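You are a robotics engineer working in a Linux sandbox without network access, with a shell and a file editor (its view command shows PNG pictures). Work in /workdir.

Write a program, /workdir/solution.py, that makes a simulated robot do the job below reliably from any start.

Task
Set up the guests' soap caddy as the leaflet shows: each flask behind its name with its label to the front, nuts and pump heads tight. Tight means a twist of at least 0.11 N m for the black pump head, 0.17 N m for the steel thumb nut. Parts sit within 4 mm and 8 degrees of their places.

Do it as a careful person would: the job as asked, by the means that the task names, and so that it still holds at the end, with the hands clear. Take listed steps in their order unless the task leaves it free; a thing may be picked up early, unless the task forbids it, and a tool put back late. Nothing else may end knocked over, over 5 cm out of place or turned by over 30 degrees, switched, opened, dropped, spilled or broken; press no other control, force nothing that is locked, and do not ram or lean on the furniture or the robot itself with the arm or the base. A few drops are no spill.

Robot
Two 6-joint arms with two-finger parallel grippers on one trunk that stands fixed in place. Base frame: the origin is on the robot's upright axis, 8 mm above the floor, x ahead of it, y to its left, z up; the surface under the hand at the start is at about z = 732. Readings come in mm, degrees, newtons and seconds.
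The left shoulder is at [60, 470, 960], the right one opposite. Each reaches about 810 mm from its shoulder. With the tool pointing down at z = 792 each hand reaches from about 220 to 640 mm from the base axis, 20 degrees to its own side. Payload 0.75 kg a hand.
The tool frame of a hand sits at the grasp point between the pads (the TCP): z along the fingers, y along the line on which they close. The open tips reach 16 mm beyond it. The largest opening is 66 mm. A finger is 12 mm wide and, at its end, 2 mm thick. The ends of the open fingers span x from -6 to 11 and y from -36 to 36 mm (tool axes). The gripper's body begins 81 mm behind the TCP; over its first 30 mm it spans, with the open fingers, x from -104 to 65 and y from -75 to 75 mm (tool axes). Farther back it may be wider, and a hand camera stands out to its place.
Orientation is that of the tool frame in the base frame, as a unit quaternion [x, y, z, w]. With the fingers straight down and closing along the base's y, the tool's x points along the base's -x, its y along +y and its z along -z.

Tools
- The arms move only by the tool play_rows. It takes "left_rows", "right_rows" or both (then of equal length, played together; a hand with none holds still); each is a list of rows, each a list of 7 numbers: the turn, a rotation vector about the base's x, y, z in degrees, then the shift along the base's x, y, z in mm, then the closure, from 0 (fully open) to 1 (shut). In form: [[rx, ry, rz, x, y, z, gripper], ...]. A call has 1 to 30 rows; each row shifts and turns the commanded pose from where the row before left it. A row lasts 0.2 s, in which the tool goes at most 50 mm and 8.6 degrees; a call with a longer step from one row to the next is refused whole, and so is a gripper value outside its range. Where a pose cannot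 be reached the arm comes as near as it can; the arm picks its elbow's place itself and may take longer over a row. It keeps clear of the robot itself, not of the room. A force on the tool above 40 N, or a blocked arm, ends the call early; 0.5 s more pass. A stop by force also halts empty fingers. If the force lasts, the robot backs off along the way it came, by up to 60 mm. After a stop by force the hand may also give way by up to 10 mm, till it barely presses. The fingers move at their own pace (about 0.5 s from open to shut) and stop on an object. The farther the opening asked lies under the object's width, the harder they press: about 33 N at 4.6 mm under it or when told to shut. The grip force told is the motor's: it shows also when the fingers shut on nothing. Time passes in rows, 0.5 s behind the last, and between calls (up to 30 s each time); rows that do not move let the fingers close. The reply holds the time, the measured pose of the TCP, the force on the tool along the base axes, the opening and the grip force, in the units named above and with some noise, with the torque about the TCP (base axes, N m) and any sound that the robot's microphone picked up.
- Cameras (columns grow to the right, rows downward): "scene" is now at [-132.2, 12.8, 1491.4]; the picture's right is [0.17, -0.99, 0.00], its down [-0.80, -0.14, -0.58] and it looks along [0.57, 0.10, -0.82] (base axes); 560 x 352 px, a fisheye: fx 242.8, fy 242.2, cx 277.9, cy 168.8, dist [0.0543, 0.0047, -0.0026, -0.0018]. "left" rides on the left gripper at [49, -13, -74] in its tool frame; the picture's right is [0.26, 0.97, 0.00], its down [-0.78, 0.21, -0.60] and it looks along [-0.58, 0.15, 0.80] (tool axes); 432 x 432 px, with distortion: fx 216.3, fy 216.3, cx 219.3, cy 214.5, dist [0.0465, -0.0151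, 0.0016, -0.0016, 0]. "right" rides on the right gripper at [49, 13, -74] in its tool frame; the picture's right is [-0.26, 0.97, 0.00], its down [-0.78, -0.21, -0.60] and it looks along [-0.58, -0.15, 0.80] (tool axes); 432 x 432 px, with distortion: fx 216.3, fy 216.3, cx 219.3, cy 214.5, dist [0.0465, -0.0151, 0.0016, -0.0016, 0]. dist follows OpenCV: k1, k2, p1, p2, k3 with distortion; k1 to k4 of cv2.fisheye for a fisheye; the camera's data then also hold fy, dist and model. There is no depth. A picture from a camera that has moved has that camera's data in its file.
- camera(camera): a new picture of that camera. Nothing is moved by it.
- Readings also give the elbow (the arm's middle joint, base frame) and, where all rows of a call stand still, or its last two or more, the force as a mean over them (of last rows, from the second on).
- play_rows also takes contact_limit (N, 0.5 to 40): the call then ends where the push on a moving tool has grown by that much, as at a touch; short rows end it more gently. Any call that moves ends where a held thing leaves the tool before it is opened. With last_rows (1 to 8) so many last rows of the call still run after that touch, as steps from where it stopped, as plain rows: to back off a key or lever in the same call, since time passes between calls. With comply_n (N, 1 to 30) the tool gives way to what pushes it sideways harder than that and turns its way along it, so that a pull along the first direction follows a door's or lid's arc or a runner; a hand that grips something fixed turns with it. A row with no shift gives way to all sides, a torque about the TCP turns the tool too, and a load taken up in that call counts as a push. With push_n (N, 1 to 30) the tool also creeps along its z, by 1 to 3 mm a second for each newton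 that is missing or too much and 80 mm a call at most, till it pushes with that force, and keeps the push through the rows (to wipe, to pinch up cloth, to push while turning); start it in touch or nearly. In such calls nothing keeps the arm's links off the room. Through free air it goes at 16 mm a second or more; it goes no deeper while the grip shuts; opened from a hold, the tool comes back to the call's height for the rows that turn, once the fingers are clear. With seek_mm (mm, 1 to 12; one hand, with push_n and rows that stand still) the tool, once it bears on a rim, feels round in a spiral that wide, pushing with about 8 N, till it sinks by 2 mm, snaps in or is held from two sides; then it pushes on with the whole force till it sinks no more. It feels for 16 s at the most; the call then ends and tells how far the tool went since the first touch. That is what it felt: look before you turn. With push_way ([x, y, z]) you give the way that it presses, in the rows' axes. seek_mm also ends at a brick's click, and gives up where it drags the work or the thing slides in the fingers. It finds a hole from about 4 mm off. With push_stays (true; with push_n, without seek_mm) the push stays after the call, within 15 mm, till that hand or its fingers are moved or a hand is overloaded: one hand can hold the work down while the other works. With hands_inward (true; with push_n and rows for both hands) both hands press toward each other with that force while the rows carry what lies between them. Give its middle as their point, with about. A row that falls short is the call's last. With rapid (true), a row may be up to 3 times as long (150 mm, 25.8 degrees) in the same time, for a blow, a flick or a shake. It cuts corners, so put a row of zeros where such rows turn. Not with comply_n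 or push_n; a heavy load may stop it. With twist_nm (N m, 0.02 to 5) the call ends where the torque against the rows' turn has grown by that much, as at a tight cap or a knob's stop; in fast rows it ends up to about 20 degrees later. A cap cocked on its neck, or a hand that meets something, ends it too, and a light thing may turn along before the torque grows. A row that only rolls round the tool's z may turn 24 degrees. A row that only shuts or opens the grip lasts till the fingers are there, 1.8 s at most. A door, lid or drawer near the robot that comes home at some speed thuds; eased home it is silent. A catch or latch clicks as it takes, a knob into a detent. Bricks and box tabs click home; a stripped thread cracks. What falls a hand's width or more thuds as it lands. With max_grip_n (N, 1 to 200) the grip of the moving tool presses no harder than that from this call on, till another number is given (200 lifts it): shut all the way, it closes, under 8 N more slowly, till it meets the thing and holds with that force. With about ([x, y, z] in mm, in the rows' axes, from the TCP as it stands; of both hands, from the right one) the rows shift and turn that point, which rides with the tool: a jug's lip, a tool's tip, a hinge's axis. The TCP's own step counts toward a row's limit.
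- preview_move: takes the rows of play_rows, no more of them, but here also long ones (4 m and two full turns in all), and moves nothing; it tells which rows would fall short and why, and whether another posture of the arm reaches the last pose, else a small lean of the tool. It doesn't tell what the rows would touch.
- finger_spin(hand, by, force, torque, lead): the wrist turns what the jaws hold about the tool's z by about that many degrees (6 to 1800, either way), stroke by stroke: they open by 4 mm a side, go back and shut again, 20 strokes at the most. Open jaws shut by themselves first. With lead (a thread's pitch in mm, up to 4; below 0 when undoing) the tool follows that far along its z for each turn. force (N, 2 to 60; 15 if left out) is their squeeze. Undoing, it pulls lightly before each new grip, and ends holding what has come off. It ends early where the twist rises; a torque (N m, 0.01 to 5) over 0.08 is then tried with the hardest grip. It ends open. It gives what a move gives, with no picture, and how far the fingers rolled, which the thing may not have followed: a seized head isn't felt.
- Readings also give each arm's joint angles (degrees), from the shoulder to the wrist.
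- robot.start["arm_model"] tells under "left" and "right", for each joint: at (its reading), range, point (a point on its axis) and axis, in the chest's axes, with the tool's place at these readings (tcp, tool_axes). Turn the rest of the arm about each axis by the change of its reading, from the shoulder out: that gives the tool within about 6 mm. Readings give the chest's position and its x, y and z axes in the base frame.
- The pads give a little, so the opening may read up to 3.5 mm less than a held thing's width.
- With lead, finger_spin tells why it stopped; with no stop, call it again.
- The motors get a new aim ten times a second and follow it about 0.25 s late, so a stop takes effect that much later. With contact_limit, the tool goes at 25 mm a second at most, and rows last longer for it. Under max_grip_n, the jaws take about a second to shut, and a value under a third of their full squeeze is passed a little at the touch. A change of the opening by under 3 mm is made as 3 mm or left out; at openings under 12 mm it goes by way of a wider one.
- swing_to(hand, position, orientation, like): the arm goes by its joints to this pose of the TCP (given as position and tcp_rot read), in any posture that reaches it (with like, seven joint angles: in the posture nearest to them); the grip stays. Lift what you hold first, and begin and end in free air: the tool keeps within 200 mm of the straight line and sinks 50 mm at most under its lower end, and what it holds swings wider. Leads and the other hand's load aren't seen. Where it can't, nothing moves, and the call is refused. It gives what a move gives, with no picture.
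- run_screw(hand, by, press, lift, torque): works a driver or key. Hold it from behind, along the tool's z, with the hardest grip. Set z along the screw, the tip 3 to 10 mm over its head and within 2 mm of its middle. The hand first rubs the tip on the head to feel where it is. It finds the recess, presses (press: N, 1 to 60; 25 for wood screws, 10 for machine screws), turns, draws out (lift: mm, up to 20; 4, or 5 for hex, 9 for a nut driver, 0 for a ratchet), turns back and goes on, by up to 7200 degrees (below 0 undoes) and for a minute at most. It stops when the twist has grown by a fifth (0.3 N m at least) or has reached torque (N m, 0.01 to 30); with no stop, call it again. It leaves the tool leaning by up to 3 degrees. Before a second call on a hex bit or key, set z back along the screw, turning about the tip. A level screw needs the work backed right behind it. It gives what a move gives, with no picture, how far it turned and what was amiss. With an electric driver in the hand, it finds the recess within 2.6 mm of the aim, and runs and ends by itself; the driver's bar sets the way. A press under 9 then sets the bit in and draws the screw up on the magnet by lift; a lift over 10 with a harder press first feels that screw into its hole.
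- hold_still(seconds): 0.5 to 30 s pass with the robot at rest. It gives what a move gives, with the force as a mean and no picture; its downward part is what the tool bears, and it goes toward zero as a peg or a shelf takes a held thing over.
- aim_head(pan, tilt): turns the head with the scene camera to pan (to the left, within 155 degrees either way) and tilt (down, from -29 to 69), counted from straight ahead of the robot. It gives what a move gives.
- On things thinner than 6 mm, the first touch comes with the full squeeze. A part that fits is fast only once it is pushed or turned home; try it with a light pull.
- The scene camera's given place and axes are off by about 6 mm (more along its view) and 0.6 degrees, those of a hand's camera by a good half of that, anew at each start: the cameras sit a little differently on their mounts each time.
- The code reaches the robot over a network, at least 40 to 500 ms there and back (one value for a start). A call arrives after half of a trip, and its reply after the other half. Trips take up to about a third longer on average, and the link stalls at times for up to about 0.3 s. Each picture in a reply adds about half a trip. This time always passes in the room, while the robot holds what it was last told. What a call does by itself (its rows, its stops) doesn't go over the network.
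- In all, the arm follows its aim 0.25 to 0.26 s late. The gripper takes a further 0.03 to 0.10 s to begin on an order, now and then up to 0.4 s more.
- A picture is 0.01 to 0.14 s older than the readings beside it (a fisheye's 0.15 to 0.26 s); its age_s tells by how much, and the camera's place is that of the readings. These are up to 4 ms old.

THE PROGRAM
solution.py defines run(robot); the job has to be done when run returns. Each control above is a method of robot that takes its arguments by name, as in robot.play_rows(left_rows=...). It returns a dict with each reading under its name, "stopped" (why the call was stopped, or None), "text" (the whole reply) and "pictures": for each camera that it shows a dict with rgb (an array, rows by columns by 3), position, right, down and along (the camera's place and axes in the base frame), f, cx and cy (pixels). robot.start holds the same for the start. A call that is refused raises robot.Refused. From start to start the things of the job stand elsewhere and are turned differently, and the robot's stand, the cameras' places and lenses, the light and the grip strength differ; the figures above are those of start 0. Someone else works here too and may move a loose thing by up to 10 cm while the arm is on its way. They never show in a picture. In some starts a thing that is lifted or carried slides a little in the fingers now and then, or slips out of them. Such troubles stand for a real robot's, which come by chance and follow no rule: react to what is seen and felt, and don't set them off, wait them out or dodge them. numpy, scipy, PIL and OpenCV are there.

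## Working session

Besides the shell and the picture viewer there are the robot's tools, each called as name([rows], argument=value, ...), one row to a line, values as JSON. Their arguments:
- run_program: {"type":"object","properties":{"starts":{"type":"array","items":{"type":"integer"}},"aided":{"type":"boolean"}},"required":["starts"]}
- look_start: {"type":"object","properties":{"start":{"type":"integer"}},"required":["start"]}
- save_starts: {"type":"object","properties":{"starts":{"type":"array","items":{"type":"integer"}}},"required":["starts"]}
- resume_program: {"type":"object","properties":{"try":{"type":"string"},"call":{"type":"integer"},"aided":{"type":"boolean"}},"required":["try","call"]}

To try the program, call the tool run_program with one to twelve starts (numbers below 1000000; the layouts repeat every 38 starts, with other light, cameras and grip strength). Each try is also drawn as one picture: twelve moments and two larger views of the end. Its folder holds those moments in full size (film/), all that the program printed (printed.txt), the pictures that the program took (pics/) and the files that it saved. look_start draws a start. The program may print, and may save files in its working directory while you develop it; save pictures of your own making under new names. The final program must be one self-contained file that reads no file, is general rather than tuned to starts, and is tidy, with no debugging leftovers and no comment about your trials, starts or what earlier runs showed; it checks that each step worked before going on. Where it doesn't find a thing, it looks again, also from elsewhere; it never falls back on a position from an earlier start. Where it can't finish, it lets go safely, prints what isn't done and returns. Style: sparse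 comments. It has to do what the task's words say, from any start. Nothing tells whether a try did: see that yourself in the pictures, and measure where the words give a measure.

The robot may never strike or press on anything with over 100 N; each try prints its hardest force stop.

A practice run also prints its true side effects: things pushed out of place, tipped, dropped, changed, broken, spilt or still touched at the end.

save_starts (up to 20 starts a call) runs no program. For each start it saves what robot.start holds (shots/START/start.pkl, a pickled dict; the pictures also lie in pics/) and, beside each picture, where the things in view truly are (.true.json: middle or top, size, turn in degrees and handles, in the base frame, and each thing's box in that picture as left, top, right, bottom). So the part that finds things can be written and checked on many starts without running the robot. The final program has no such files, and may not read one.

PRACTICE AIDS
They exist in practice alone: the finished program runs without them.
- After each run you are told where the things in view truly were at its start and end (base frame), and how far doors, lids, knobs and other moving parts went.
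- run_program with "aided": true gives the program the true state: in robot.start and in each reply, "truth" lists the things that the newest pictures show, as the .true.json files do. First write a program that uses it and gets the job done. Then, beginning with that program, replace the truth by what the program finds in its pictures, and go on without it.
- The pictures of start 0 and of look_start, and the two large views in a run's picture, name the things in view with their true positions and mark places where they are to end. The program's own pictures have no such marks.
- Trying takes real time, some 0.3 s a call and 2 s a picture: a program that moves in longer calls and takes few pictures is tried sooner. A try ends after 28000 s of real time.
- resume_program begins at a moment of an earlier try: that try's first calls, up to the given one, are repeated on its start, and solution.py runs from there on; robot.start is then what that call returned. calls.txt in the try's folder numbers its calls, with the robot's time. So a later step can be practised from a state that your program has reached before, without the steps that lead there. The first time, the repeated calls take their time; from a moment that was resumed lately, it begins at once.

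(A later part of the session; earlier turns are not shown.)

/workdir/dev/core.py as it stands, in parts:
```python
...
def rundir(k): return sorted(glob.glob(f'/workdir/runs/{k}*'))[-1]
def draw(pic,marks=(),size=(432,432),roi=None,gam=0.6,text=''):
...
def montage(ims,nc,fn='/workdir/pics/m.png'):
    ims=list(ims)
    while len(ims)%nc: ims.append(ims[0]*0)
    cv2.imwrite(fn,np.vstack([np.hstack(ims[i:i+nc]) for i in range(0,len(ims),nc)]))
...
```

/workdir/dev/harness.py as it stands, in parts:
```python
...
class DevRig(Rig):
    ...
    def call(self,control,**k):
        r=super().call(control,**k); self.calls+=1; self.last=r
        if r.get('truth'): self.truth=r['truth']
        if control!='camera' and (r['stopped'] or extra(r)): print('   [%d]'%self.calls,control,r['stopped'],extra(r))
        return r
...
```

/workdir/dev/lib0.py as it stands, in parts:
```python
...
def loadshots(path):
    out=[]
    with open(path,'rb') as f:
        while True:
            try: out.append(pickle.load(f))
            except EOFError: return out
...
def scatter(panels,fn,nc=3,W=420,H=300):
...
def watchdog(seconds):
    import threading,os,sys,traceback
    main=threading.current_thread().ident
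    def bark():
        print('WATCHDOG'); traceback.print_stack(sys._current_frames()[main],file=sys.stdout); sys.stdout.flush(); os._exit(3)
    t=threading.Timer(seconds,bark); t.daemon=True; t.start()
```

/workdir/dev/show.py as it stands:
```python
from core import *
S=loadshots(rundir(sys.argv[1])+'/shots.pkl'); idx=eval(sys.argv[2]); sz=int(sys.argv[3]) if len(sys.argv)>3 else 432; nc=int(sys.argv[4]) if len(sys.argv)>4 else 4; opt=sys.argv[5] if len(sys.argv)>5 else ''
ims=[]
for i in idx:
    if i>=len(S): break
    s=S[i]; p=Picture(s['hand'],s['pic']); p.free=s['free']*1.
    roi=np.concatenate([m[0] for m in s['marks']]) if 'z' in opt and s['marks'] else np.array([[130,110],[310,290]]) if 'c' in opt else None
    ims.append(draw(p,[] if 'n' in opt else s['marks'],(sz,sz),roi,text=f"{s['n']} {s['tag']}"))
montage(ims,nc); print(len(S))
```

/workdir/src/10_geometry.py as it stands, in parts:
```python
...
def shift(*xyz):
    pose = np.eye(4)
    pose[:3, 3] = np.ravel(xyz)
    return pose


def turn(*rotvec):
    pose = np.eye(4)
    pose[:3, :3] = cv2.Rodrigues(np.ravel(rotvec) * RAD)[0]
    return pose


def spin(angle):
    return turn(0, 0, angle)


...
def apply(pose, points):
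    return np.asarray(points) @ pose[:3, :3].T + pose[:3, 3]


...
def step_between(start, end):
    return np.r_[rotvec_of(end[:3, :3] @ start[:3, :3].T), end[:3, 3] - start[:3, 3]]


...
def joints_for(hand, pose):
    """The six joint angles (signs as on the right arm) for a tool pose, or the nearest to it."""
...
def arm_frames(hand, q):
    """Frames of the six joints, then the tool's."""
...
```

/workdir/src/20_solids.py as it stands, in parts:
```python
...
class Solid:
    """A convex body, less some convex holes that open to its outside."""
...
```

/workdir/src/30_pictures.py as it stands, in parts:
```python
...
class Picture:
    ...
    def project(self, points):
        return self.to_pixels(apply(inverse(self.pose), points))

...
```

```bash
cd /workdir/dev && head -16 ../runs/013*/printed.txt | cut -c1-250; timeout 60 python show.py 013 "[12,13,16,17]" 432 4 cn; cp ../pics/m.png ../pics/m1.png; cat > t5.py <<'E'
from core import *
S=[s for s in loadshots(rundir('013')+'/shots.pkl') if s['tag']=='grip']
B=eval(sys.argv[1])
ims=[]
for s in S:
    p=Picture('left',s['pic']); p.pose=s['pose']; T=s['poses']['right']; M=[]
    for b in B:
        E=Solid(box(*b)).ends; X=np.concatenate([np.linspace(e[0],e[1],int(norm(e[0]-e[1])/5)+1) for e in E])
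        M.append((p.project(apply(T,X)),np.ones(len(X))*(len(M)%2==0)))
    ims.append(draw(p,M,(864,560),p.project(apply(T,box(80,80,(-200,0)))),gam=.4))
montage(ims,2)
cv2.imwrite('../pics/m.png',np.vstack([cv2.imread('../pics/m1.png'),cv2.imread('../pics/m.png')]))
E
timeout 60 python t5.py "[((-20,20),52,(-105,-81)),((-104,-60),22,(-140,-90)),((-20,20),25,(-200,-105))]"
```

```text
#0 [6] left  caddy 0.61/1779/1.2 e[ 0.1  0.3 -0.8 -1.5] | plate 0.00/0/0.0 e[ 0.   0.   0.  -1.6] | teal flask 0.69/218/3.1 e[-1.7  0.6  1.3 -1.6] | pink flask 0.00/0/0.0 e[ 0.  -0.   0.  -1.6] | orange flask 0.75/282/2.5 e[ 0.1 -0.8  1.1 -1.6] 0.2s
#1 [9] right  caddy 0.53/1713/1.2 e[ 0.3  0.5 -0.4 -1.4] | plate 0.00/0/0.0 e[-0.   0.  -0.  -1.4] | stand 0.75/431/1.4 e[-0.4  0.  -0.5 -1.4] | first pump 0.78/112/0.8 e[-1.1 -0.1 -0.1 -1.4] | second pump 0.79/76/0.3 e[-0.3  0.4 -0.6 -1.4] | third p
#2 [11] right  caddy 0.59/1755/1.0 e[ 0.3  0.5 -0.4 -1.8] | plate 0.78/164/0.6 e[-0.4  0.5 -0.2 -1.9] 0.1s
#3 [12] left grip caddy 0.64/459/1.7 e[ 0.3  0.7 -0.4 -5.4] | plate 0.00/0/0.0 e[-0.4  0.6 -0.2 -5.5] 0.1s
#4 [14] right  caddy 0.53/2010/1.0 e[ 0.2  0.7 -0.4 -5.8] | plate 0.79/482/2.1 e[-0.4  0.3 -0.6 -5.9] 0.1s
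#5 [15] left grip caddy 0.66/459/0.4 e[ 0.2  0.6 -0.4 -5.7] | plate 0.00/0/0.0 e[-0.4  0.2 -0.6 -5.8] 0.0s
#6 [17] right  caddy 0.59/1351/1.2 e[ 0.2  0.5 -0.4 -6. ] | plate 0.79/454/4.0 e[-0.4  0.7 -0.7 -6.2] 0.1s
#7 [18] left grip caddy 0.65/459/0.4 e[ 0.2  0.4 -0.4 -5.8] | plate 0.00/0/0.0 e[-0.4  0.6 -0.7 -5.9] 0.0s
#8 [21] right  caddy 0.62/1195/1.0 e[ 0.2  0.4 -0.4 -5.8] | plate 0.78/435/1.2 e[-0.4  0.8 -0.6 -6. ] 0.1s
#9 [22] left grip caddy 0.64/455/0.3 e[ 0.2  0.4 -0.4 -5.7] | plate 0.00/0/0.0 e[-0.4  0.7 -0.6 -5.9] 0.0s
#10 [27] right  caddy 0.00/0/0.0 e[ 0.2  0.2 -0.3 -3.7] | stand 0.83/402/1.2 e[-0.4 -0.2 -0.4 -3.8] | second nut 0.77/93/1.3 e[-0.3  0.3 -0.3 -3.8] 0.1s
#11 [30] right  stand 0.81/415/1.1 e[-0.4 -0.4 -0.4 -4. ] | second nut 0.72/129/1.9 e[-0.5  0.4 -0.1 -4. ] 0.1s
#12 [39] right  stand 0.80/370/1.3 e[-0.4 -0.8 -0.4 -4.3] | second nut 0.64/159/2.8 e[-0.1  0.1 -0.  -4.3] 0.1s
  [39]  t 67.1 right [ 347.3 -291.5  754. ] F [-3.9, -2.4, 3.2] T [-0.12, 0.13, 0.04] w 45.0 0.1
  [40] shut t 68.9 right [ 347.7 -291.3  753.9] F [-4.1, -2.2, 2.8] T [-0.15, 0.13, 0.07] w 22.7 32.7
[-0.5  0.8 21.2]
23
```

View /workdir/pics/m.png

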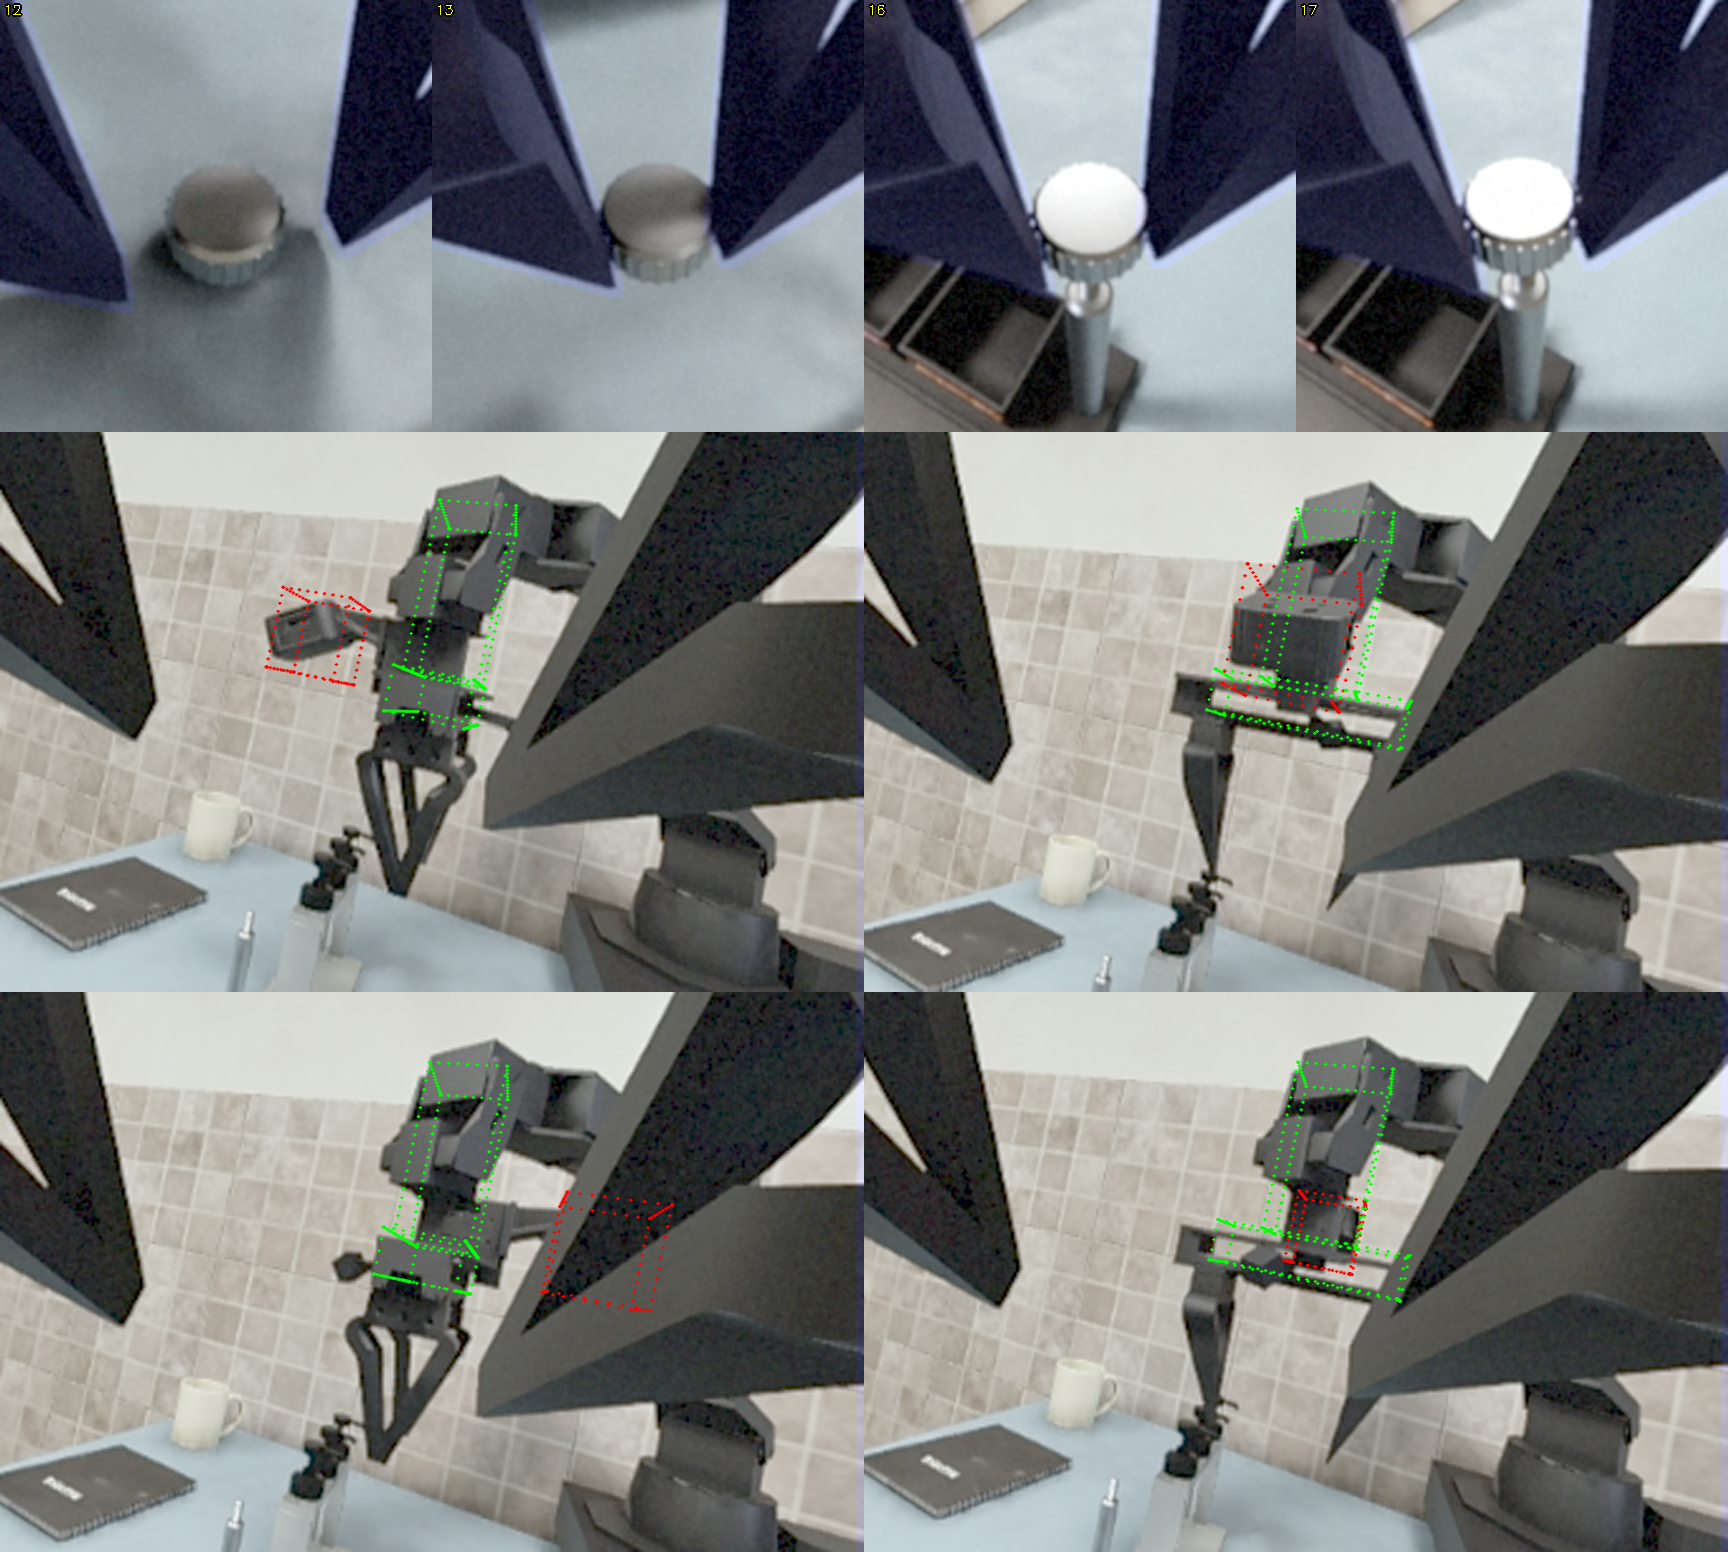

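```bash
cd /workdir && cp solution.py dev/x_nut.py && cat > solution.py <<'E'
import sys; sys.path.insert(0,'/workdir/dev')
from harness import *
def run(robot):
    watchdog(500)
    rig=Rig(robot); w=rig.world; log=[]; rng=np.random.default_rng(int(robot.start['left_position'][0]*10))
    C={h:w.reading[h] for h in HANDS}
    def go(goal,tag,pace=30):
        st={h:step_between(C[h],goal[h]) for h in HANDS}; n=int(max(max(norm(s[3:])/pace,norm(s[:3])/8) for s in st.values()))+1
        R={h+'_rows':[[*map(float,st[h]/n),0]]*n+[[0]*7]*2 for h in HANDS}
        for i in range(0,n+2,30): rig.call('play_rows',**{k:v[i:i+30] for k,v in R.items()})
        for h in HANDS: C[h]=goal[h]; log.append((h,tag,C[h],w.reading[h],rig.readings['time'],rig.readings[h+'_wrist_force'],rig.readings[h+'_torque'],rig.readings[h+'_joint angles']))
    go({h:shift(300,350*SIDE[h],1100)@DOWNWARD for h in HANDS},'x')
    for k,(r,z,tl,az) in enumerate([(260,1000,0,25),(340,950,0,70),(420,1030,0,40),(500,1040,0,35),(545,1030,0,35),(450,1040,40,35),(620,1040,20,30),(690,1040,40,30)]):
        q={h:joints_for(h,shift(*SHOULDER[h][:2],z)@spin(-az*SIDE[h])@shift(r,0,0)@turn(0,-tl,0)@DOWNWARD) for h in HANDS}
        go({h:arm_frames(h,q[h]-vec(0,2,0,0,0,0))[-1] for h in HANDS},'x')
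        for n in range(10):
            d=vec(1,2.2,-1.6*(1 if n<5 else -1),1,1.2,1)*(-1)**n+vec(0,-2,2,0,0,0)
            go({h:arm_frames(h,q[h]+d)[-1] for h in HANDS},k,30 if n%5<3 else 6)
        for n in range(2): go(dict(C),'hold')
        for n in range(6):
            d=d+vec(-.2,-.2,-.2,-.2,-.2,-.2)
            go({h:arm_frames(h,q[h]+d)[-1] for h in HANDS},'creep')
    pickle.dump(log,open('log.pkl','wb'))
E
```

```text
(no output)
```

run_program(starts=[34,13,12], aided=true)

```text
start 34: the program ran to its end; ended at 262 s after 153 calls; force stops 1, the hardest at 40 N; side effects: none; picture: runs/014_start34/film.png
truly, at the start (base frame, mm): black bottle caddy middle [417.0, 27.0, 810.0], turned -89.0 degrees; steel drip dish middle [554.0, 308.0, 744.0], turned 65.0 degrees; teal shampoo flask middle [431.0, 326.0, 808.0], turned -109.0 degrees; pink conditioner flask middle [525.0, 449.0, 808.0], turned -116.0 degrees; orange shower gel flask middle [331.0, 259.0, 808.0], turned 41.0 degrees; silver lock plate middle [239.0, 15.0, 754.0], turned -93.0 degrees; steel thumb nut middle [443.0, -138.0, 745.0], turned -40.0 degrees; steel thumb nut middle [347.0, -292.0, 745.0], turned -5.0 degrees; black pump head middle [426.0, -210.0, 826.0], turned -86.0 degrees; black pump head middle [430.0, -271.0, 826.0], turned -86.0 degrees; black pump head middle [434.0, -333.0, 826.0], turned -86.0 degrees; grey drying stand middle [437.0, -271.0, 794.0], turned -86.0 degrees; grey plate rest middle [239.0, 15.0, 744.0], turned -93.0 degrees
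truly, at the end (base frame, mm): black bottle caddy middle [417.0, 27.0, 810.0], turned -89.0 degrees; steel drip dish middle [554.0, 308.0, 744.0], turned 65.0 degrees; teal shampoo flask middle [431.0, 326.0, 808.0], turned -109.0 degrees; pink conditioner flask middle [525.0, 449.0, 808.0], turned -116.0 degrees; orange shower gel flask middle [331.0, 259.0, 808.0], turned 41.0 degrees; silver lock plate middle [239.0, 15.0, 754.0], turned -93.0 degrees; steel thumb nut middle [443.0, -138.0, 745.0], turned -40.0 degrees; black pump head middle [426.0, -210.0, 826.0], turned -86.0 degrees; black pump head middle [430.0, -271.0, 826.0], turned -86.0 degrees; black pump head middle [434.0, -333.0, 826.0], turned -86.0 degrees; grey plate rest middle [239.0, 15.0, 744.0], turned -93.0 degrees; grey drying stand middle [437.0, -271.0, 794.0], turned -86.0 degrees; notebook middle [715.0, -291.0, 744.0], turned -10.0 degrees; soap caddy leaflet middle [742.0, 339.0, 870.0], turned -96.0 degrees

start 13: the program ran to its end; ended at 301 s after 153 calls; force stops 0; side effects: none; picture: runs/014_start13/film.png
truly, at the start (base frame, mm): black bottle caddy middle [399.0, 27.0, 803.0], turned -78.0 degrees; steel drip dish middle [256.0, 316.0, 737.0], turned 53.0 degrees; teal shampoo flask middle [496.0, 320.0, 801.0], turned -84.0 degrees; pink conditioner flask middle [378.0, 357.0, 801.0], turned -107.0 degrees; orange shower gel flask middle [488.0, 243.0, 801.0], turned -109.0 degrees; silver lock plate middle [217.0, 39.0, 747.0], turned -89.0 degrees; steel thumb nut middle [388.0, -282.0, 738.0], turned 7.0 degrees; steel thumb nut middle [297.0, -264.0, 738.0], turned -62.0 degrees; black pump head middle [533.0, -207.0, 819.0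], turned -115.0 degrees; black pump head middle [507.0, -263.0, 819.0], turned -115.0 degrees; black pump head middle [480.0, -320.0, 819.0], turned -115.0 degrees; grey plate rest middle [217.0, 39.0, 737.0], turned -89.0 degrees; grey drying stand middle [513.0, -266.0, 787.0], turned -115.0 degrees
truly, at the end (base frame, mm): black bottle caddy middle [399.0, 27.0, 803.0], turned -78.0 degrees; steel drip dish middle [256.0, 316.0, 737.0], turned 53.0 degrees; teal shampoo flask middle [496.0, 320.0, 801.0], turned -84.0 degrees; pink conditioner flask middle [378.0, 357.0, 801.0], turned -107.0 degrees; orange shower gel flask middle [488.0, 243.0, 801.0], turned -109.0 degrees; silver lock plate middle [217.0, 39.0, 747.0], turned -89.0 degrees; steel thumb nut middle [388.0, -282.0, 738.0], turned 7.0 degrees; steel thumb nut middle [297.0, -264.0, 738.0], turned -62.0 degrees; black pump head middle [533.0, -207.0, 819.0], turned -115.0 degrees; black pump head middle [507.0, -263.0, 819.0], turned -115.0 degrees; black pump head middle [480.0, -320.0, 819.0], turned -115.0 degrees; soap caddy leaflet middle [665.0, 262.0, 863.0], turned -103.0 degrees; grey drying stand middle [513.0, -266.0, 787.0], turned -115.0 degrees; notebook middle [707.0, -322.0, 737.0], turned -10.0 degrees

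start 12: the program ran to its end; ended at 288 s after 153 calls; force stops 0; side effects: none; picture: runs/014_start12/film.png
truly, at the start (base frame, mm): black bottle caddy middle [481.0, -55.0, 806.0], turned -87.0 degrees; steel drip dish middle [353.0, 164.0, 740.0], turned 14.0 degrees; teal shampoo flask middle [443.0, 256.0, 804.0], turned -71.0 degrees; pink conditioner flask middle [419.0, 353.0, 804.0], turned 83.0 degrees; orange shower gel flask middle [490.0, 171.0, 804.0], turned -85.0 degrees; silver lock plate middle [296.0, -131.0, 750.0], turned -70.0 degrees; steel thumb nut middle [459.0, -258.0, 741.0], turned -80.0 degrees; steel thumb nut middle [398.0, -349.0, 741.0], turned -68.0 degrees; black pump head middle [548.0, -266.0, 822.0], turned -92.0 degrees; black pump head middle [546.0, -328.0, 822.0], turned -92.0 degrees; black pump head middle [545.0, -390.0, 822.0], turned -92.0 degrees; grey plate rest middle [296.0, -131.0, 740.0], turned -70.0 degrees; grey drying stand middle [554.0, -328.0, 790.0], turned -92.0 degrees
truly, at the end (base frame, mm): black bottle caddy middle [481.0, -55.0, 806.0], turned -87.0 degrees; steel drip dish middle [353.0, 164.0, 740.0], turned 14.0 degrees; teal shampoo flask middle [443.0, 256.0, 804.0], turned -71.0 degrees; pink conditioner flask middle [419.0, 353.0, 804.0], turned 83.0 degrees; orange shower gel flask middle [490.0, 171.0, 804.0], turned -85.0 degrees; silver lock plate middle [296.0, -131.0, 750.0], turned -70.0 degrees; black pump head middle [548.0, -266.0, 822.0], turned -92.0 degrees; black pump head middle [546.0, -328.0, 822.0], turned -92.0 degrees; black pump head middle [545.0, -390.0, 822.0], turned -92.0 degrees; grey drying stand middle [554.0, -328.0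, 790.0], turned -92.0 degrees; soap caddy leaflet middle [735.0, 284.0, 866.0], turned -103.0 degrees
```

```bash
cd /workdir/dev && cat > t4.py <<'E'
from core import *
np.set_printoptions(precision=2)
P=[[] for j in range(6)]; TS=[[] for j in range(6)]
for d in sorted(glob.glob('/workdir/runs/014*')):
  L=pickle.load(open(d+'/log.pkl','rb'))
  for h in HANDS:
    M=[l for l in L if l[0]==h]; Q=np.array([joints_for(h,l[3]) for l in M]); lead=np.array([joints_for(h,l[2]) for l in M])-Q
    X=[];Y=[]
    for k in range(8):
        i=[n for n,l in enumerate(M) if l[1]==k]; q=Q[i].mean(0); F=arm_frames(h,q); r=[norm((f[:3,3]-SHOULDER[h])[:2])*np.sign(f[0,3]-60) for f in F]
        pl=np.abs(np.diff(lead[i],axis=0))/2; Y.append(np.median(pl,axis=0)); c=(r[4]+r[6])/2
        X.append([c,.6*r[2]+.4*r[4]+c,.4*(r[4]-r[2])+c-r[2],q[4],c-r[4],q[4]])
    X=np.array(X);Y=np.array(Y)
    for j in range(6): P[j].append((np.r_[0,X[:,j]],np.r_[0,Y[:,j]]))
    if len(TS[0])<2:
        for j in range(6): TS[j].append((np.array([l[4] for l in M]),lead[:,j]))
scatter([(f'play{j}',P[j]) for j in range(6)]+[(f'lead{j}',TS[j][:1]) for j in range(6)],'/workdir/pics/m.png',3,600,300)
E
timeout 100 python t4.py
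```

```text
(no output)
```

View /workdir/pics/m.png

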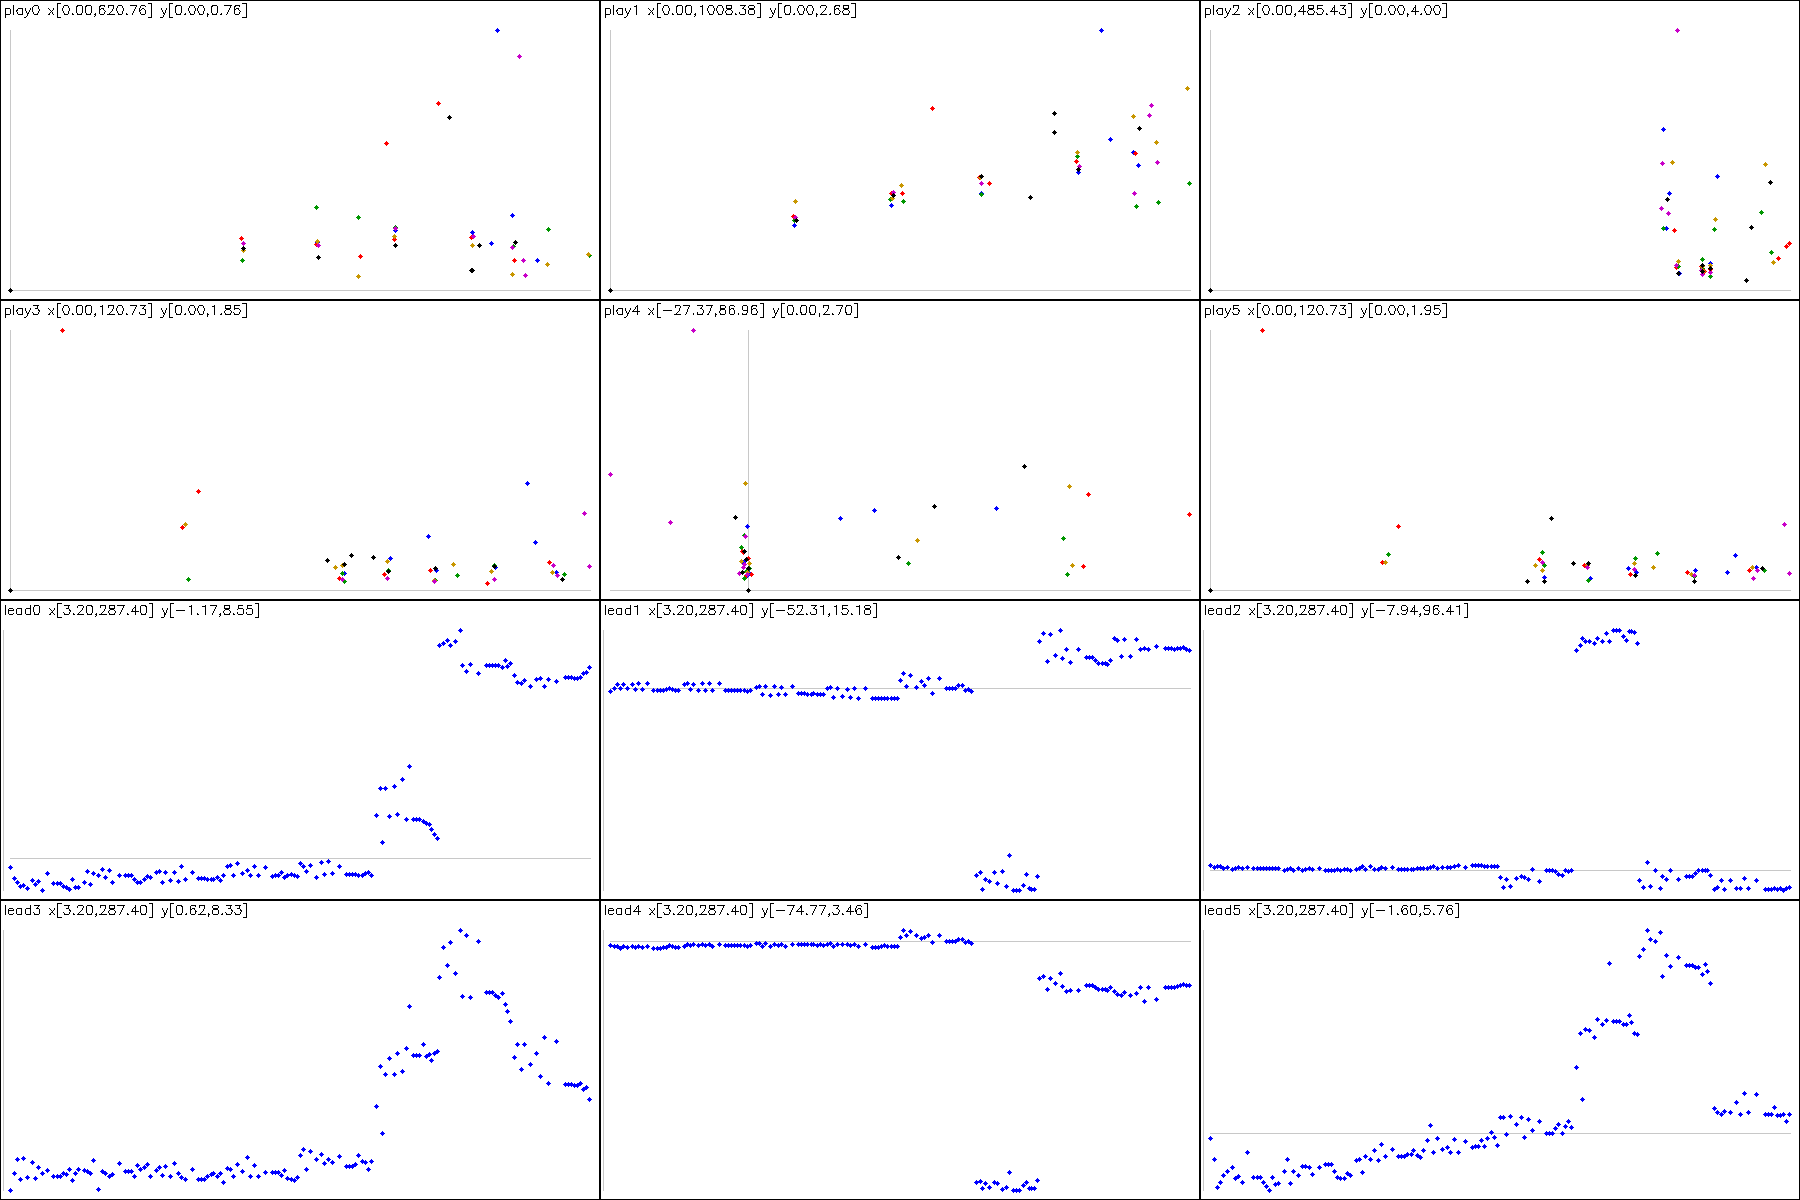

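```bash
cd /workdir/dev && cat > t6.py <<'E'
from core import *
np.set_printoptions(precision=2)
L=pickle.load(open(rundir('014_start12')+'/log.pkl','rb')); h='left'
M=[l for l in L if l[0]==h]
for n,l in enumerate(M):
    if 38<=n<=58 or 76<=n<84 or 94<n<99: print(n,l[1],l[4],l[3][:3,3],joints_for(h,l[3]),'lead',joints_for(h,l[2])-joints_for(h,l[3]),l[5])
E
timeout 100 python t6.py; sed -n '97,102p' ../runs/014_start12/calls.txt | cut -c1-300
```

```text
38 creep 72.0 [160.8 136.5 983.9] [-71.48  -4.63 110.49  -3.21  67.22  -1.  ] lead [-0.72 -0.58  0.05  1.01 -1.15 -1.2 ] [0.1, 0.1, -2.7]
39 x 75.0 [ 378.3  202.4 1048.9] [-39.48   9.46  80.08  -1.2   88.33   0.77] lead [-0.52  0.38  0.29  1.2  -0.55 -0.77] [-5.9, 4.2, -4.0]
40 2 76.5 [ 383.7  211.2 1033.6] [-38.5   11.56  80.08  -0.29  89.59   1.74] lead [-0.5   0.48  0.69  1.29 -0.6  -0.74] [-2.5, 1.3, 0.0]
41 2 78.0 [ 367.3  201.9 1038.4] [-40.1    9.08  82.59  -2.06  87.94   0.1 ] lead [-0.9  -1.44  1.38  1.06 -1.35 -1.1 ] [5.8, -5.2, 1.7]
42 2 79.5 [ 382.4  212.2 1031.8] [-38.49  11.58  80.42  -0.33  89.71   1.65] lead [-0.51  0.47  0.35  1.33 -0.72 -0.65] [-6.1, 4.3, -3.3]
43 2 81.8 [ 367.2  201.2 1037.4] [-40.19   9.34  82.44  -2.03  88.09  -0.25] lead [-0.81 -1.69  1.53  1.03 -1.5  -0.75] [7.3, -5.2, 3.3]
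44 2 84.0 [ 381.9  212.2 1031.2] [-38.5   11.65  80.43  -0.4   89.84   1.5 ] lead [-0.5   0.39  0.34  1.4  -0.85 -0.5 ] [-6.3, 4.3, -2.8]
45 2 85.7 [ 373.6  195.9 1049.3] [-40.15   9.25  80.32  -2.09  87.82  -0.24] lead [-0.85 -1.61  0.45  1.09 -1.24 -0.76] [0.1, 0.3, -2.6]
46 2 87.4 [ 375.1  217.6 1019.6] [-38.7   11.67  82.71   0.02  89.86   1.32] lead [-0.3   0.37  1.26  0.98 -0.88 -0.32] [0.5, -0.1, 2.5]
47 2 89.1 [ 373.8  195.6 1050.8] [-40.24   9.28  80.    -1.94  88.05  -0.34] lead [-0.76 -1.63  0.77  0.94 -1.46 -0.66] [1.3, -1.0, -2.5]
48 2 92.4 [ 375.4  218.4 1019.6] [-38.47  11.64  82.75  -0.22  89.89   1.46] lead [-0.53  0.4   1.22  1.22 -0.9  -0.46] [0.0, -1.2, 1.6]
49 2 95.7 [ 373.5  195.6 1049.6] [-40.27   8.98  80.65  -1.93  87.34  -0.35] lead [-0.73 -1.33  0.12  0.93 -0.75 -0.65] [0.6, 0.3, -3.5]
50 hold 97.2 [ 373.5  195.6 1049.6] [-40.27   8.98  80.65  -1.93  87.34  -0.35] lead [-0.73 -1.33  0.12  0.93 -0.75 -0.65] [1.6, -0.7, -1.7]
51 hold 98.7 [ 373.5  195.6 1049.6] [-40.27   8.98  80.65  -1.93  87.34  -0.35] lead [-0.73 -1.33  0.12  0.93 -0.75 -0.65] [0.6, -0.9, -1.4]
52 creep 100.1 [ 373.1  193.3 1052.9] [-40.4    8.88  80.17  -2.23  87.42  -0.6 ] lead [-0.8  -1.44  0.4   1.03 -1.03 -0.6 ] [2.2, -0.9, -2.0]
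53 creep 101.7 [ 372.5  190.6 1055.2] [-40.62   8.74  79.96  -2.48  87.18  -0.82] lead [-0.78 -1.5   0.41  1.08 -0.99 -0.58] [0.0, 0.9, -2.9]
54 creep 103.1 [ 372.1  187.8 1059.3] [-40.83   8.4   79.7   -2.71  86.81  -1.1 ] lead [-0.77 -1.35  0.47  1.11 -0.83 -0.5 ] [2.4, -1.9, -0.6]
55 creep 104.7 [ 371.3  185.4 1061.6] [-41.1    8.41  79.26  -2.83  86.93  -1.16] lead [-0.7  -1.57  0.71  1.03 -1.15 -0.64] [0.9, -0.5, -3.1]
56 creep 106.2 [ 371.4  183.2 1064.4] [-41.18   8.14  79.16  -3.11  86.45  -1.31] lead [-0.82 -1.5   0.61  1.11 -0.86 -0.69] [2.4, -1.1, -1.2]
57 creep 107.6 [ 370.3  180.6 1066.6] [-41.58   8.09  78.83  -3.04  86.44  -1.72] lead [-0.62 -1.64  0.74  0.84 -1.06 -0.48] [2.3, -2.3, -1.1]
58 x 109.7 [ 465.2  184.2 1060.4] [-34.7   28.74  48.6   -1.26 100.84   0.21] lead [-0.3  -0.06  0.68  1.26 -0.8  -0.21] [-10.0, 5.5, -5.4]
76 creep 143.9 [ 458.6  161.2 1077.2] [-36.52  27.96  46.85  -3.18  99.13  -1.85] lead [-0.68 -2.68  1.64  0.98 -1.5  -0.35] [-0.1, 0.5, -3.6]
77 x 145.4 [ 498.5  158.9 1052.6] [-34.8   47.3   16.45  -1.64 114.1   -0.44] lead [-0.2   2.04 -3.06  1.64  1.18  0.44] [-5.6, 3.8, -2.7]
78 4 147.0 [ 504.4  170.5 1029.5] [-33.7   47.54  20.78  -0.82 113.01   0.54] lead [-0.3   4.   -6.99  1.82  3.46  0.46] [-8.1, 5.6, -3.5]
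79 4 148.7 [ 493.2  151.9 1037.9] [-35.52  46.69  20.7   -2.24 112.29  -0.96] lead [-0.48  0.45 -3.72  1.24  1.79 -0.04] [-0.4, 1.4, -3.4]
80 4 150.4 [ 504.4  170.2 1025.4] [-33.75  48.26  20.23  -0.76 113.45   0.52] lead [-0.25  3.28 -6.45  1.76  3.03  0.48] [4.6, -2.8, 2.8]
81 4 153.2 [ 494.1  152.6 1037.3] [-35.31  46.88  20.47  -2.51 112.37  -1.25] lead [-0.69  0.26 -3.49  1.51  1.71  0.25] [9.0, -5.5, 2.9]
82 4 155.9 [ 504.3  169.4 1029.8] [-33.86  49.79  16.31  -0.66 115.51   0.56] lead [-0.14  1.75 -2.53  1.66  0.96  0.44] [-0.8, -0.9, 0.6]
83 4 157.5 [ 495.3  150.9 1060.4] [-35.42  46.28  16.87  -2.42 112.87  -0.87] lead [-0.58  0.86 -3.09  1.42  1.21 -0.13] [-1.5, 0.8, -2.3]
95 creep 180.3 [ 489.1  137.1 1076.8] [-36.56  46.4   13.38  -3.67 112.98  -2.36] lead [-0.64 -0.85  0.    1.47 -0.5   0.17] [-0.1, 0.3, -0.3]
96 x 182.8 [ 486.6  140.1 1090.6] [-36.63  41.03  21.04  -3.09 108.68  -1.86] lead [  1.63 -48.65  88.36   3.09 -72.45   1.86] [7.3, -3.6, 7.5]
97 5 184.8 [ 487.1  139.3 1085.6] [-36.61  42.28  19.63  -3.28 109.63  -1.83] lead [  2.61 -47.71  90.17   4.28 -72.2    2.83] [-4.9, 4.0, -5.3]
98 5 185.9 [ 487.6  138.7 1083.6] [-36.62  42.37  19.88  -3.31 109.39  -1.95] lead [  0.62 -52.19  93.12   2.31 -74.37   0.95] [-4.3, 4.0, -5.9]
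97 182.8 s play_rows
98 184.8 s play_rows
99 185.9 s play_rows
100 187.0 s play_rows
101 189.3 s play_rows
102 191.6 s play_rows
```

```bash
cd /workdir/dev && cat > t6.py <<'E'
from core import *
np.set_printoptions(precision=2)
L=pickle.load(open(rundir('014_start12')+'/log.pkl','rb')); h='right'
M=[l for l in L if l[0]==h]
for n,l in enumerate(M):
    q=np.array(l[7])[[0,1,3,4,5,6]]
    if 40<=n<=57 or 70<n<77: print(n,l[1],q,'ik-q',joints_for(h,l[3])-q,'lead',joints_for(h,l[2])-q,'cart',step_between(l[3],l[2]))
E
timeout 100 python t6.py
```

```text
40 2 [40.6 11.4 81.2  1.6 88.6  0.7] ik-q [-0.05 -0.19  0.23  0.04 -0.14  0.12] lead [ 0.4   0.64 -0.43 -0.6   0.39  0.3 ] cart [-0.95  0.11  0.32  0.5   1.81 -2.63]
41 2 [38.9  9.4 83.4 -0.3 87.1 -1.3] ik-q [ 0.03 -0.08  0.11  0.01 -0.07  0.01] lead [ 0.1  -1.76  0.57 -0.7  -0.51  0.3 ] cart [ 0.5  -1.73 -0.19 -0.61 -3.04  9.52]
42 2 [40.7 11.5 81.4  1.4 88.9  0.5] ik-q [ 0.   -0.14  0.19 -0.03 -0.16  0.02] lead [ 0.3   0.54 -0.63 -0.4   0.09  0.5 ] cart [-0.37 -0.16 -0.16  1.7   2.61 -0.73]
43 2 [38.9  9.  84.1 -0.2 86.4 -1.3] ik-q [-0.03 -0.08  0.15  0.02 -0.11 -0.06] lead [ 0.1  -1.36 -0.13 -0.8   0.19  0.3 ] cart [ 0.16 -1.49 -0.2  -0.11 -2.54 10.52]
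44 2 [40.7 11.2 82.   1.5 88.3  0.5] ik-q [-0.09 -0.07  0.09  0.04 -0.01 -0.09] lead [ 0.3   0.84 -1.23 -0.5   0.69  0.5 ] cart [-0.62 -0.13 -0.15  2.1   3.01  0.17]
45 2 [39.1  9.2 81.5 -0.4 86.6 -1.1] ik-q [ 0.03 -0.08  0.19 -0.03 -0.06  0.11] lead [-0.1  -1.56 -0.73 -0.6  -0.01  0.1 ] cart [ 1.04 -2.19 -0.12  2.34 -1.84 15.83]
46 2 [40.7 11.3 83.9  1.3 88.8  0.5] ik-q [-0.01 -0.09  0.21 -0.02 -0.07  0.09] lead [ 0.3   0.74  0.07 -0.3   0.19  0.5 ] cart [-0.86  0.52 -0.06 -0.48  1.17 -5.07]
47 2 [38.9  9.2 81.2 -0.4 86.7 -1.3] ik-q [ 0.03 -0.05  0.12  0.02 -0.07  0.11] lead [ 0.1  -1.56 -0.43 -0.6  -0.11  0.3 ] cart [ 0.86 -2.02 -0.12  0.74 -1.54 14.03]
48 2 [40.7 11.4 83.9  1.4 88.9  0.4] ik-q [-0.06 -0.06  0.04  0.03 -0.06  0.14] lead [ 0.3   0.64  0.07 -0.4   0.09  0.6 ] cart [-0.93  0.37 -0.06 -0.68  0.77 -5.07]
49 2 [38.9  9.1 81.3 -0.3 86.7 -1.2] ik-q [ 0.05 -0.1   0.07 -0.01 -0.12  0.02] lead [ 0.1  -1.46 -0.53 -0.7  -0.11  0.2 ] cart [ 0.71 -1.95 -0.13  1.14 -1.64 13.23]
50 hold [38.9  9.1 81.3 -0.3 86.7 -1.2] ik-q [ 0.05 -0.1   0.06 -0.01 -0.1   0.02] lead [ 0.1  -1.46 -0.53 -0.7  -0.11  0.2 ] cart [ 0.71 -1.95 -0.13  1.14 -1.64 13.13]
51 hold [38.9  9.1 81.3 -0.3 86.7 -1.2] ik-q [ 0.05 -0.1   0.06 -0.01 -0.1   0.02] lead [ 0.1  -1.46 -0.53 -0.7  -0.11  0.2 ] cart [ 0.71 -1.95 -0.13  1.14 -1.64 13.13]
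52 creep [38.7  8.9 81.2 -0.6 86.3 -1.4] ik-q [ 0.04 -0.1   0.15 -0.04 -0.11  0.14] lead [ 0.1  -1.46 -0.63 -0.6   0.09  0.2 ] cart [ 0.78 -1.87 -0.01  0.76 -1.39 14.18]
53 creep [38.5  8.8 81.  -0.6 86.3 -1.7] ik-q [ 0.01 -0.05  0.04 -0.09  0.03  0.2 ] lead [ 0.1  -1.56 -0.63 -0.8  -0.11  0.3 ] cart [ 0.9  -2.25 -0.02  1.27 -1.26 14.84]
54 creep [38.4  8.6 80.8 -1.  86.2 -1.7] ik-q [-0.04 -0.04  0.09  0.03 -0.04  0.06] lead [-0.   -1.56 -0.63 -0.6  -0.21  0.1 ] cart [ 1.01 -2.28 -0.01  1.45 -1.26 15.23]
55 creep [38.   8.3 80.8 -1.  85.7 -2. ] ik-q [-0.02 -0.1   0.07  0.14 -0.03 -0.02] lead [ 0.2  -1.46 -0.83 -0.8   0.09  0.2 ] cart [ 0.61 -2.25 -0.03  1.12 -1.17 15.03]
56 creep [37.9  8.2 80.5 -1.3 85.6 -2.2] ik-q [-0.01 -0.11  0.09  0.05 -0.02  0.06] lead [ 0.1  -1.56 -0.73 -0.7  -0.01  0.2 ] cart [ 0.81 -2.23 -0.06  1.07 -1.42 15.36]
57 creep [37.7  8.1 80.  -1.6 85.6 -2.3] ik-q [ 0.01 -0.03  0.03  0.09  0.04 -0.02] lead [ 0.1  -1.66 -0.43 -0.6  -0.21  0.1 ] cart [ 0.91 -2.27 -0.06  0.5  -1.78 14.8 ]
71 creep [33.6 28.4 50.1 -0.4 98.6 -1.5] ik-q [ 0.01 -0.01 -0.01 -0.07  0.06  0.11] lead [ 0.2  -2.12 -0.61 -0.8   0.04  0.3 ] cart [ 0.95 -2.68 -0.16 -1.56 -2.07 21.72]
72 creep [33.6 28.2 49.8 -0.7 98.5 -1.6] ik-q [-0.06 -0.1   0.13  0.01 -0.15  0.07] lead [ 0.   -2.12 -0.51 -0.7  -0.06  0.2 ] cart [ 0.86 -2.53 -0.23 -1.24 -3.1  21.12]
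73 creep [33.4 27.8 49.8 -1.  98.1 -1.8] ik-q [-0.02 -0.17  0.2  -0.04 -0.2   0.04] lead [ 0.   -1.92 -0.71 -0.6   0.14  0.2 ] cart [ 0.85 -2.23 -0.27 -1.24 -2.86 20.15]
74 creep [33.2 27.7 49.4 -1.1 97.9 -1.8] ik-q [-0.02 -0.19  0.2  -0.02 -0.19  0.05] lead [ 0.   -2.02 -0.51 -0.7   0.14  0.  ] cart [ 0.66 -2.23 -0.1  -1.57 -3.64 19.89]
75 creep [32.9 27.5 49.4 -1.1 97.7 -2.1] ik-q [ 0.02 -0.04  0.01 -0.08 -0.07  0.07] lead [ 0.1  -2.02 -0.71 -0.9   0.14  0.1 ] cart [ 0.7  -2.52 -0.15 -1.61 -3.54 21.25]
76 creep [32.7 27.  49.4 -1.3 97.3 -2.4] ik-q [-0.02 -0.11  0.17 -0.1  -0.15 -0.01] lead [ 0.1  -1.72 -0.91 -0.9   0.34  0.2 ] cart [ 0.57 -2.26 -0.31 -1.49 -2.96 19.93]
```

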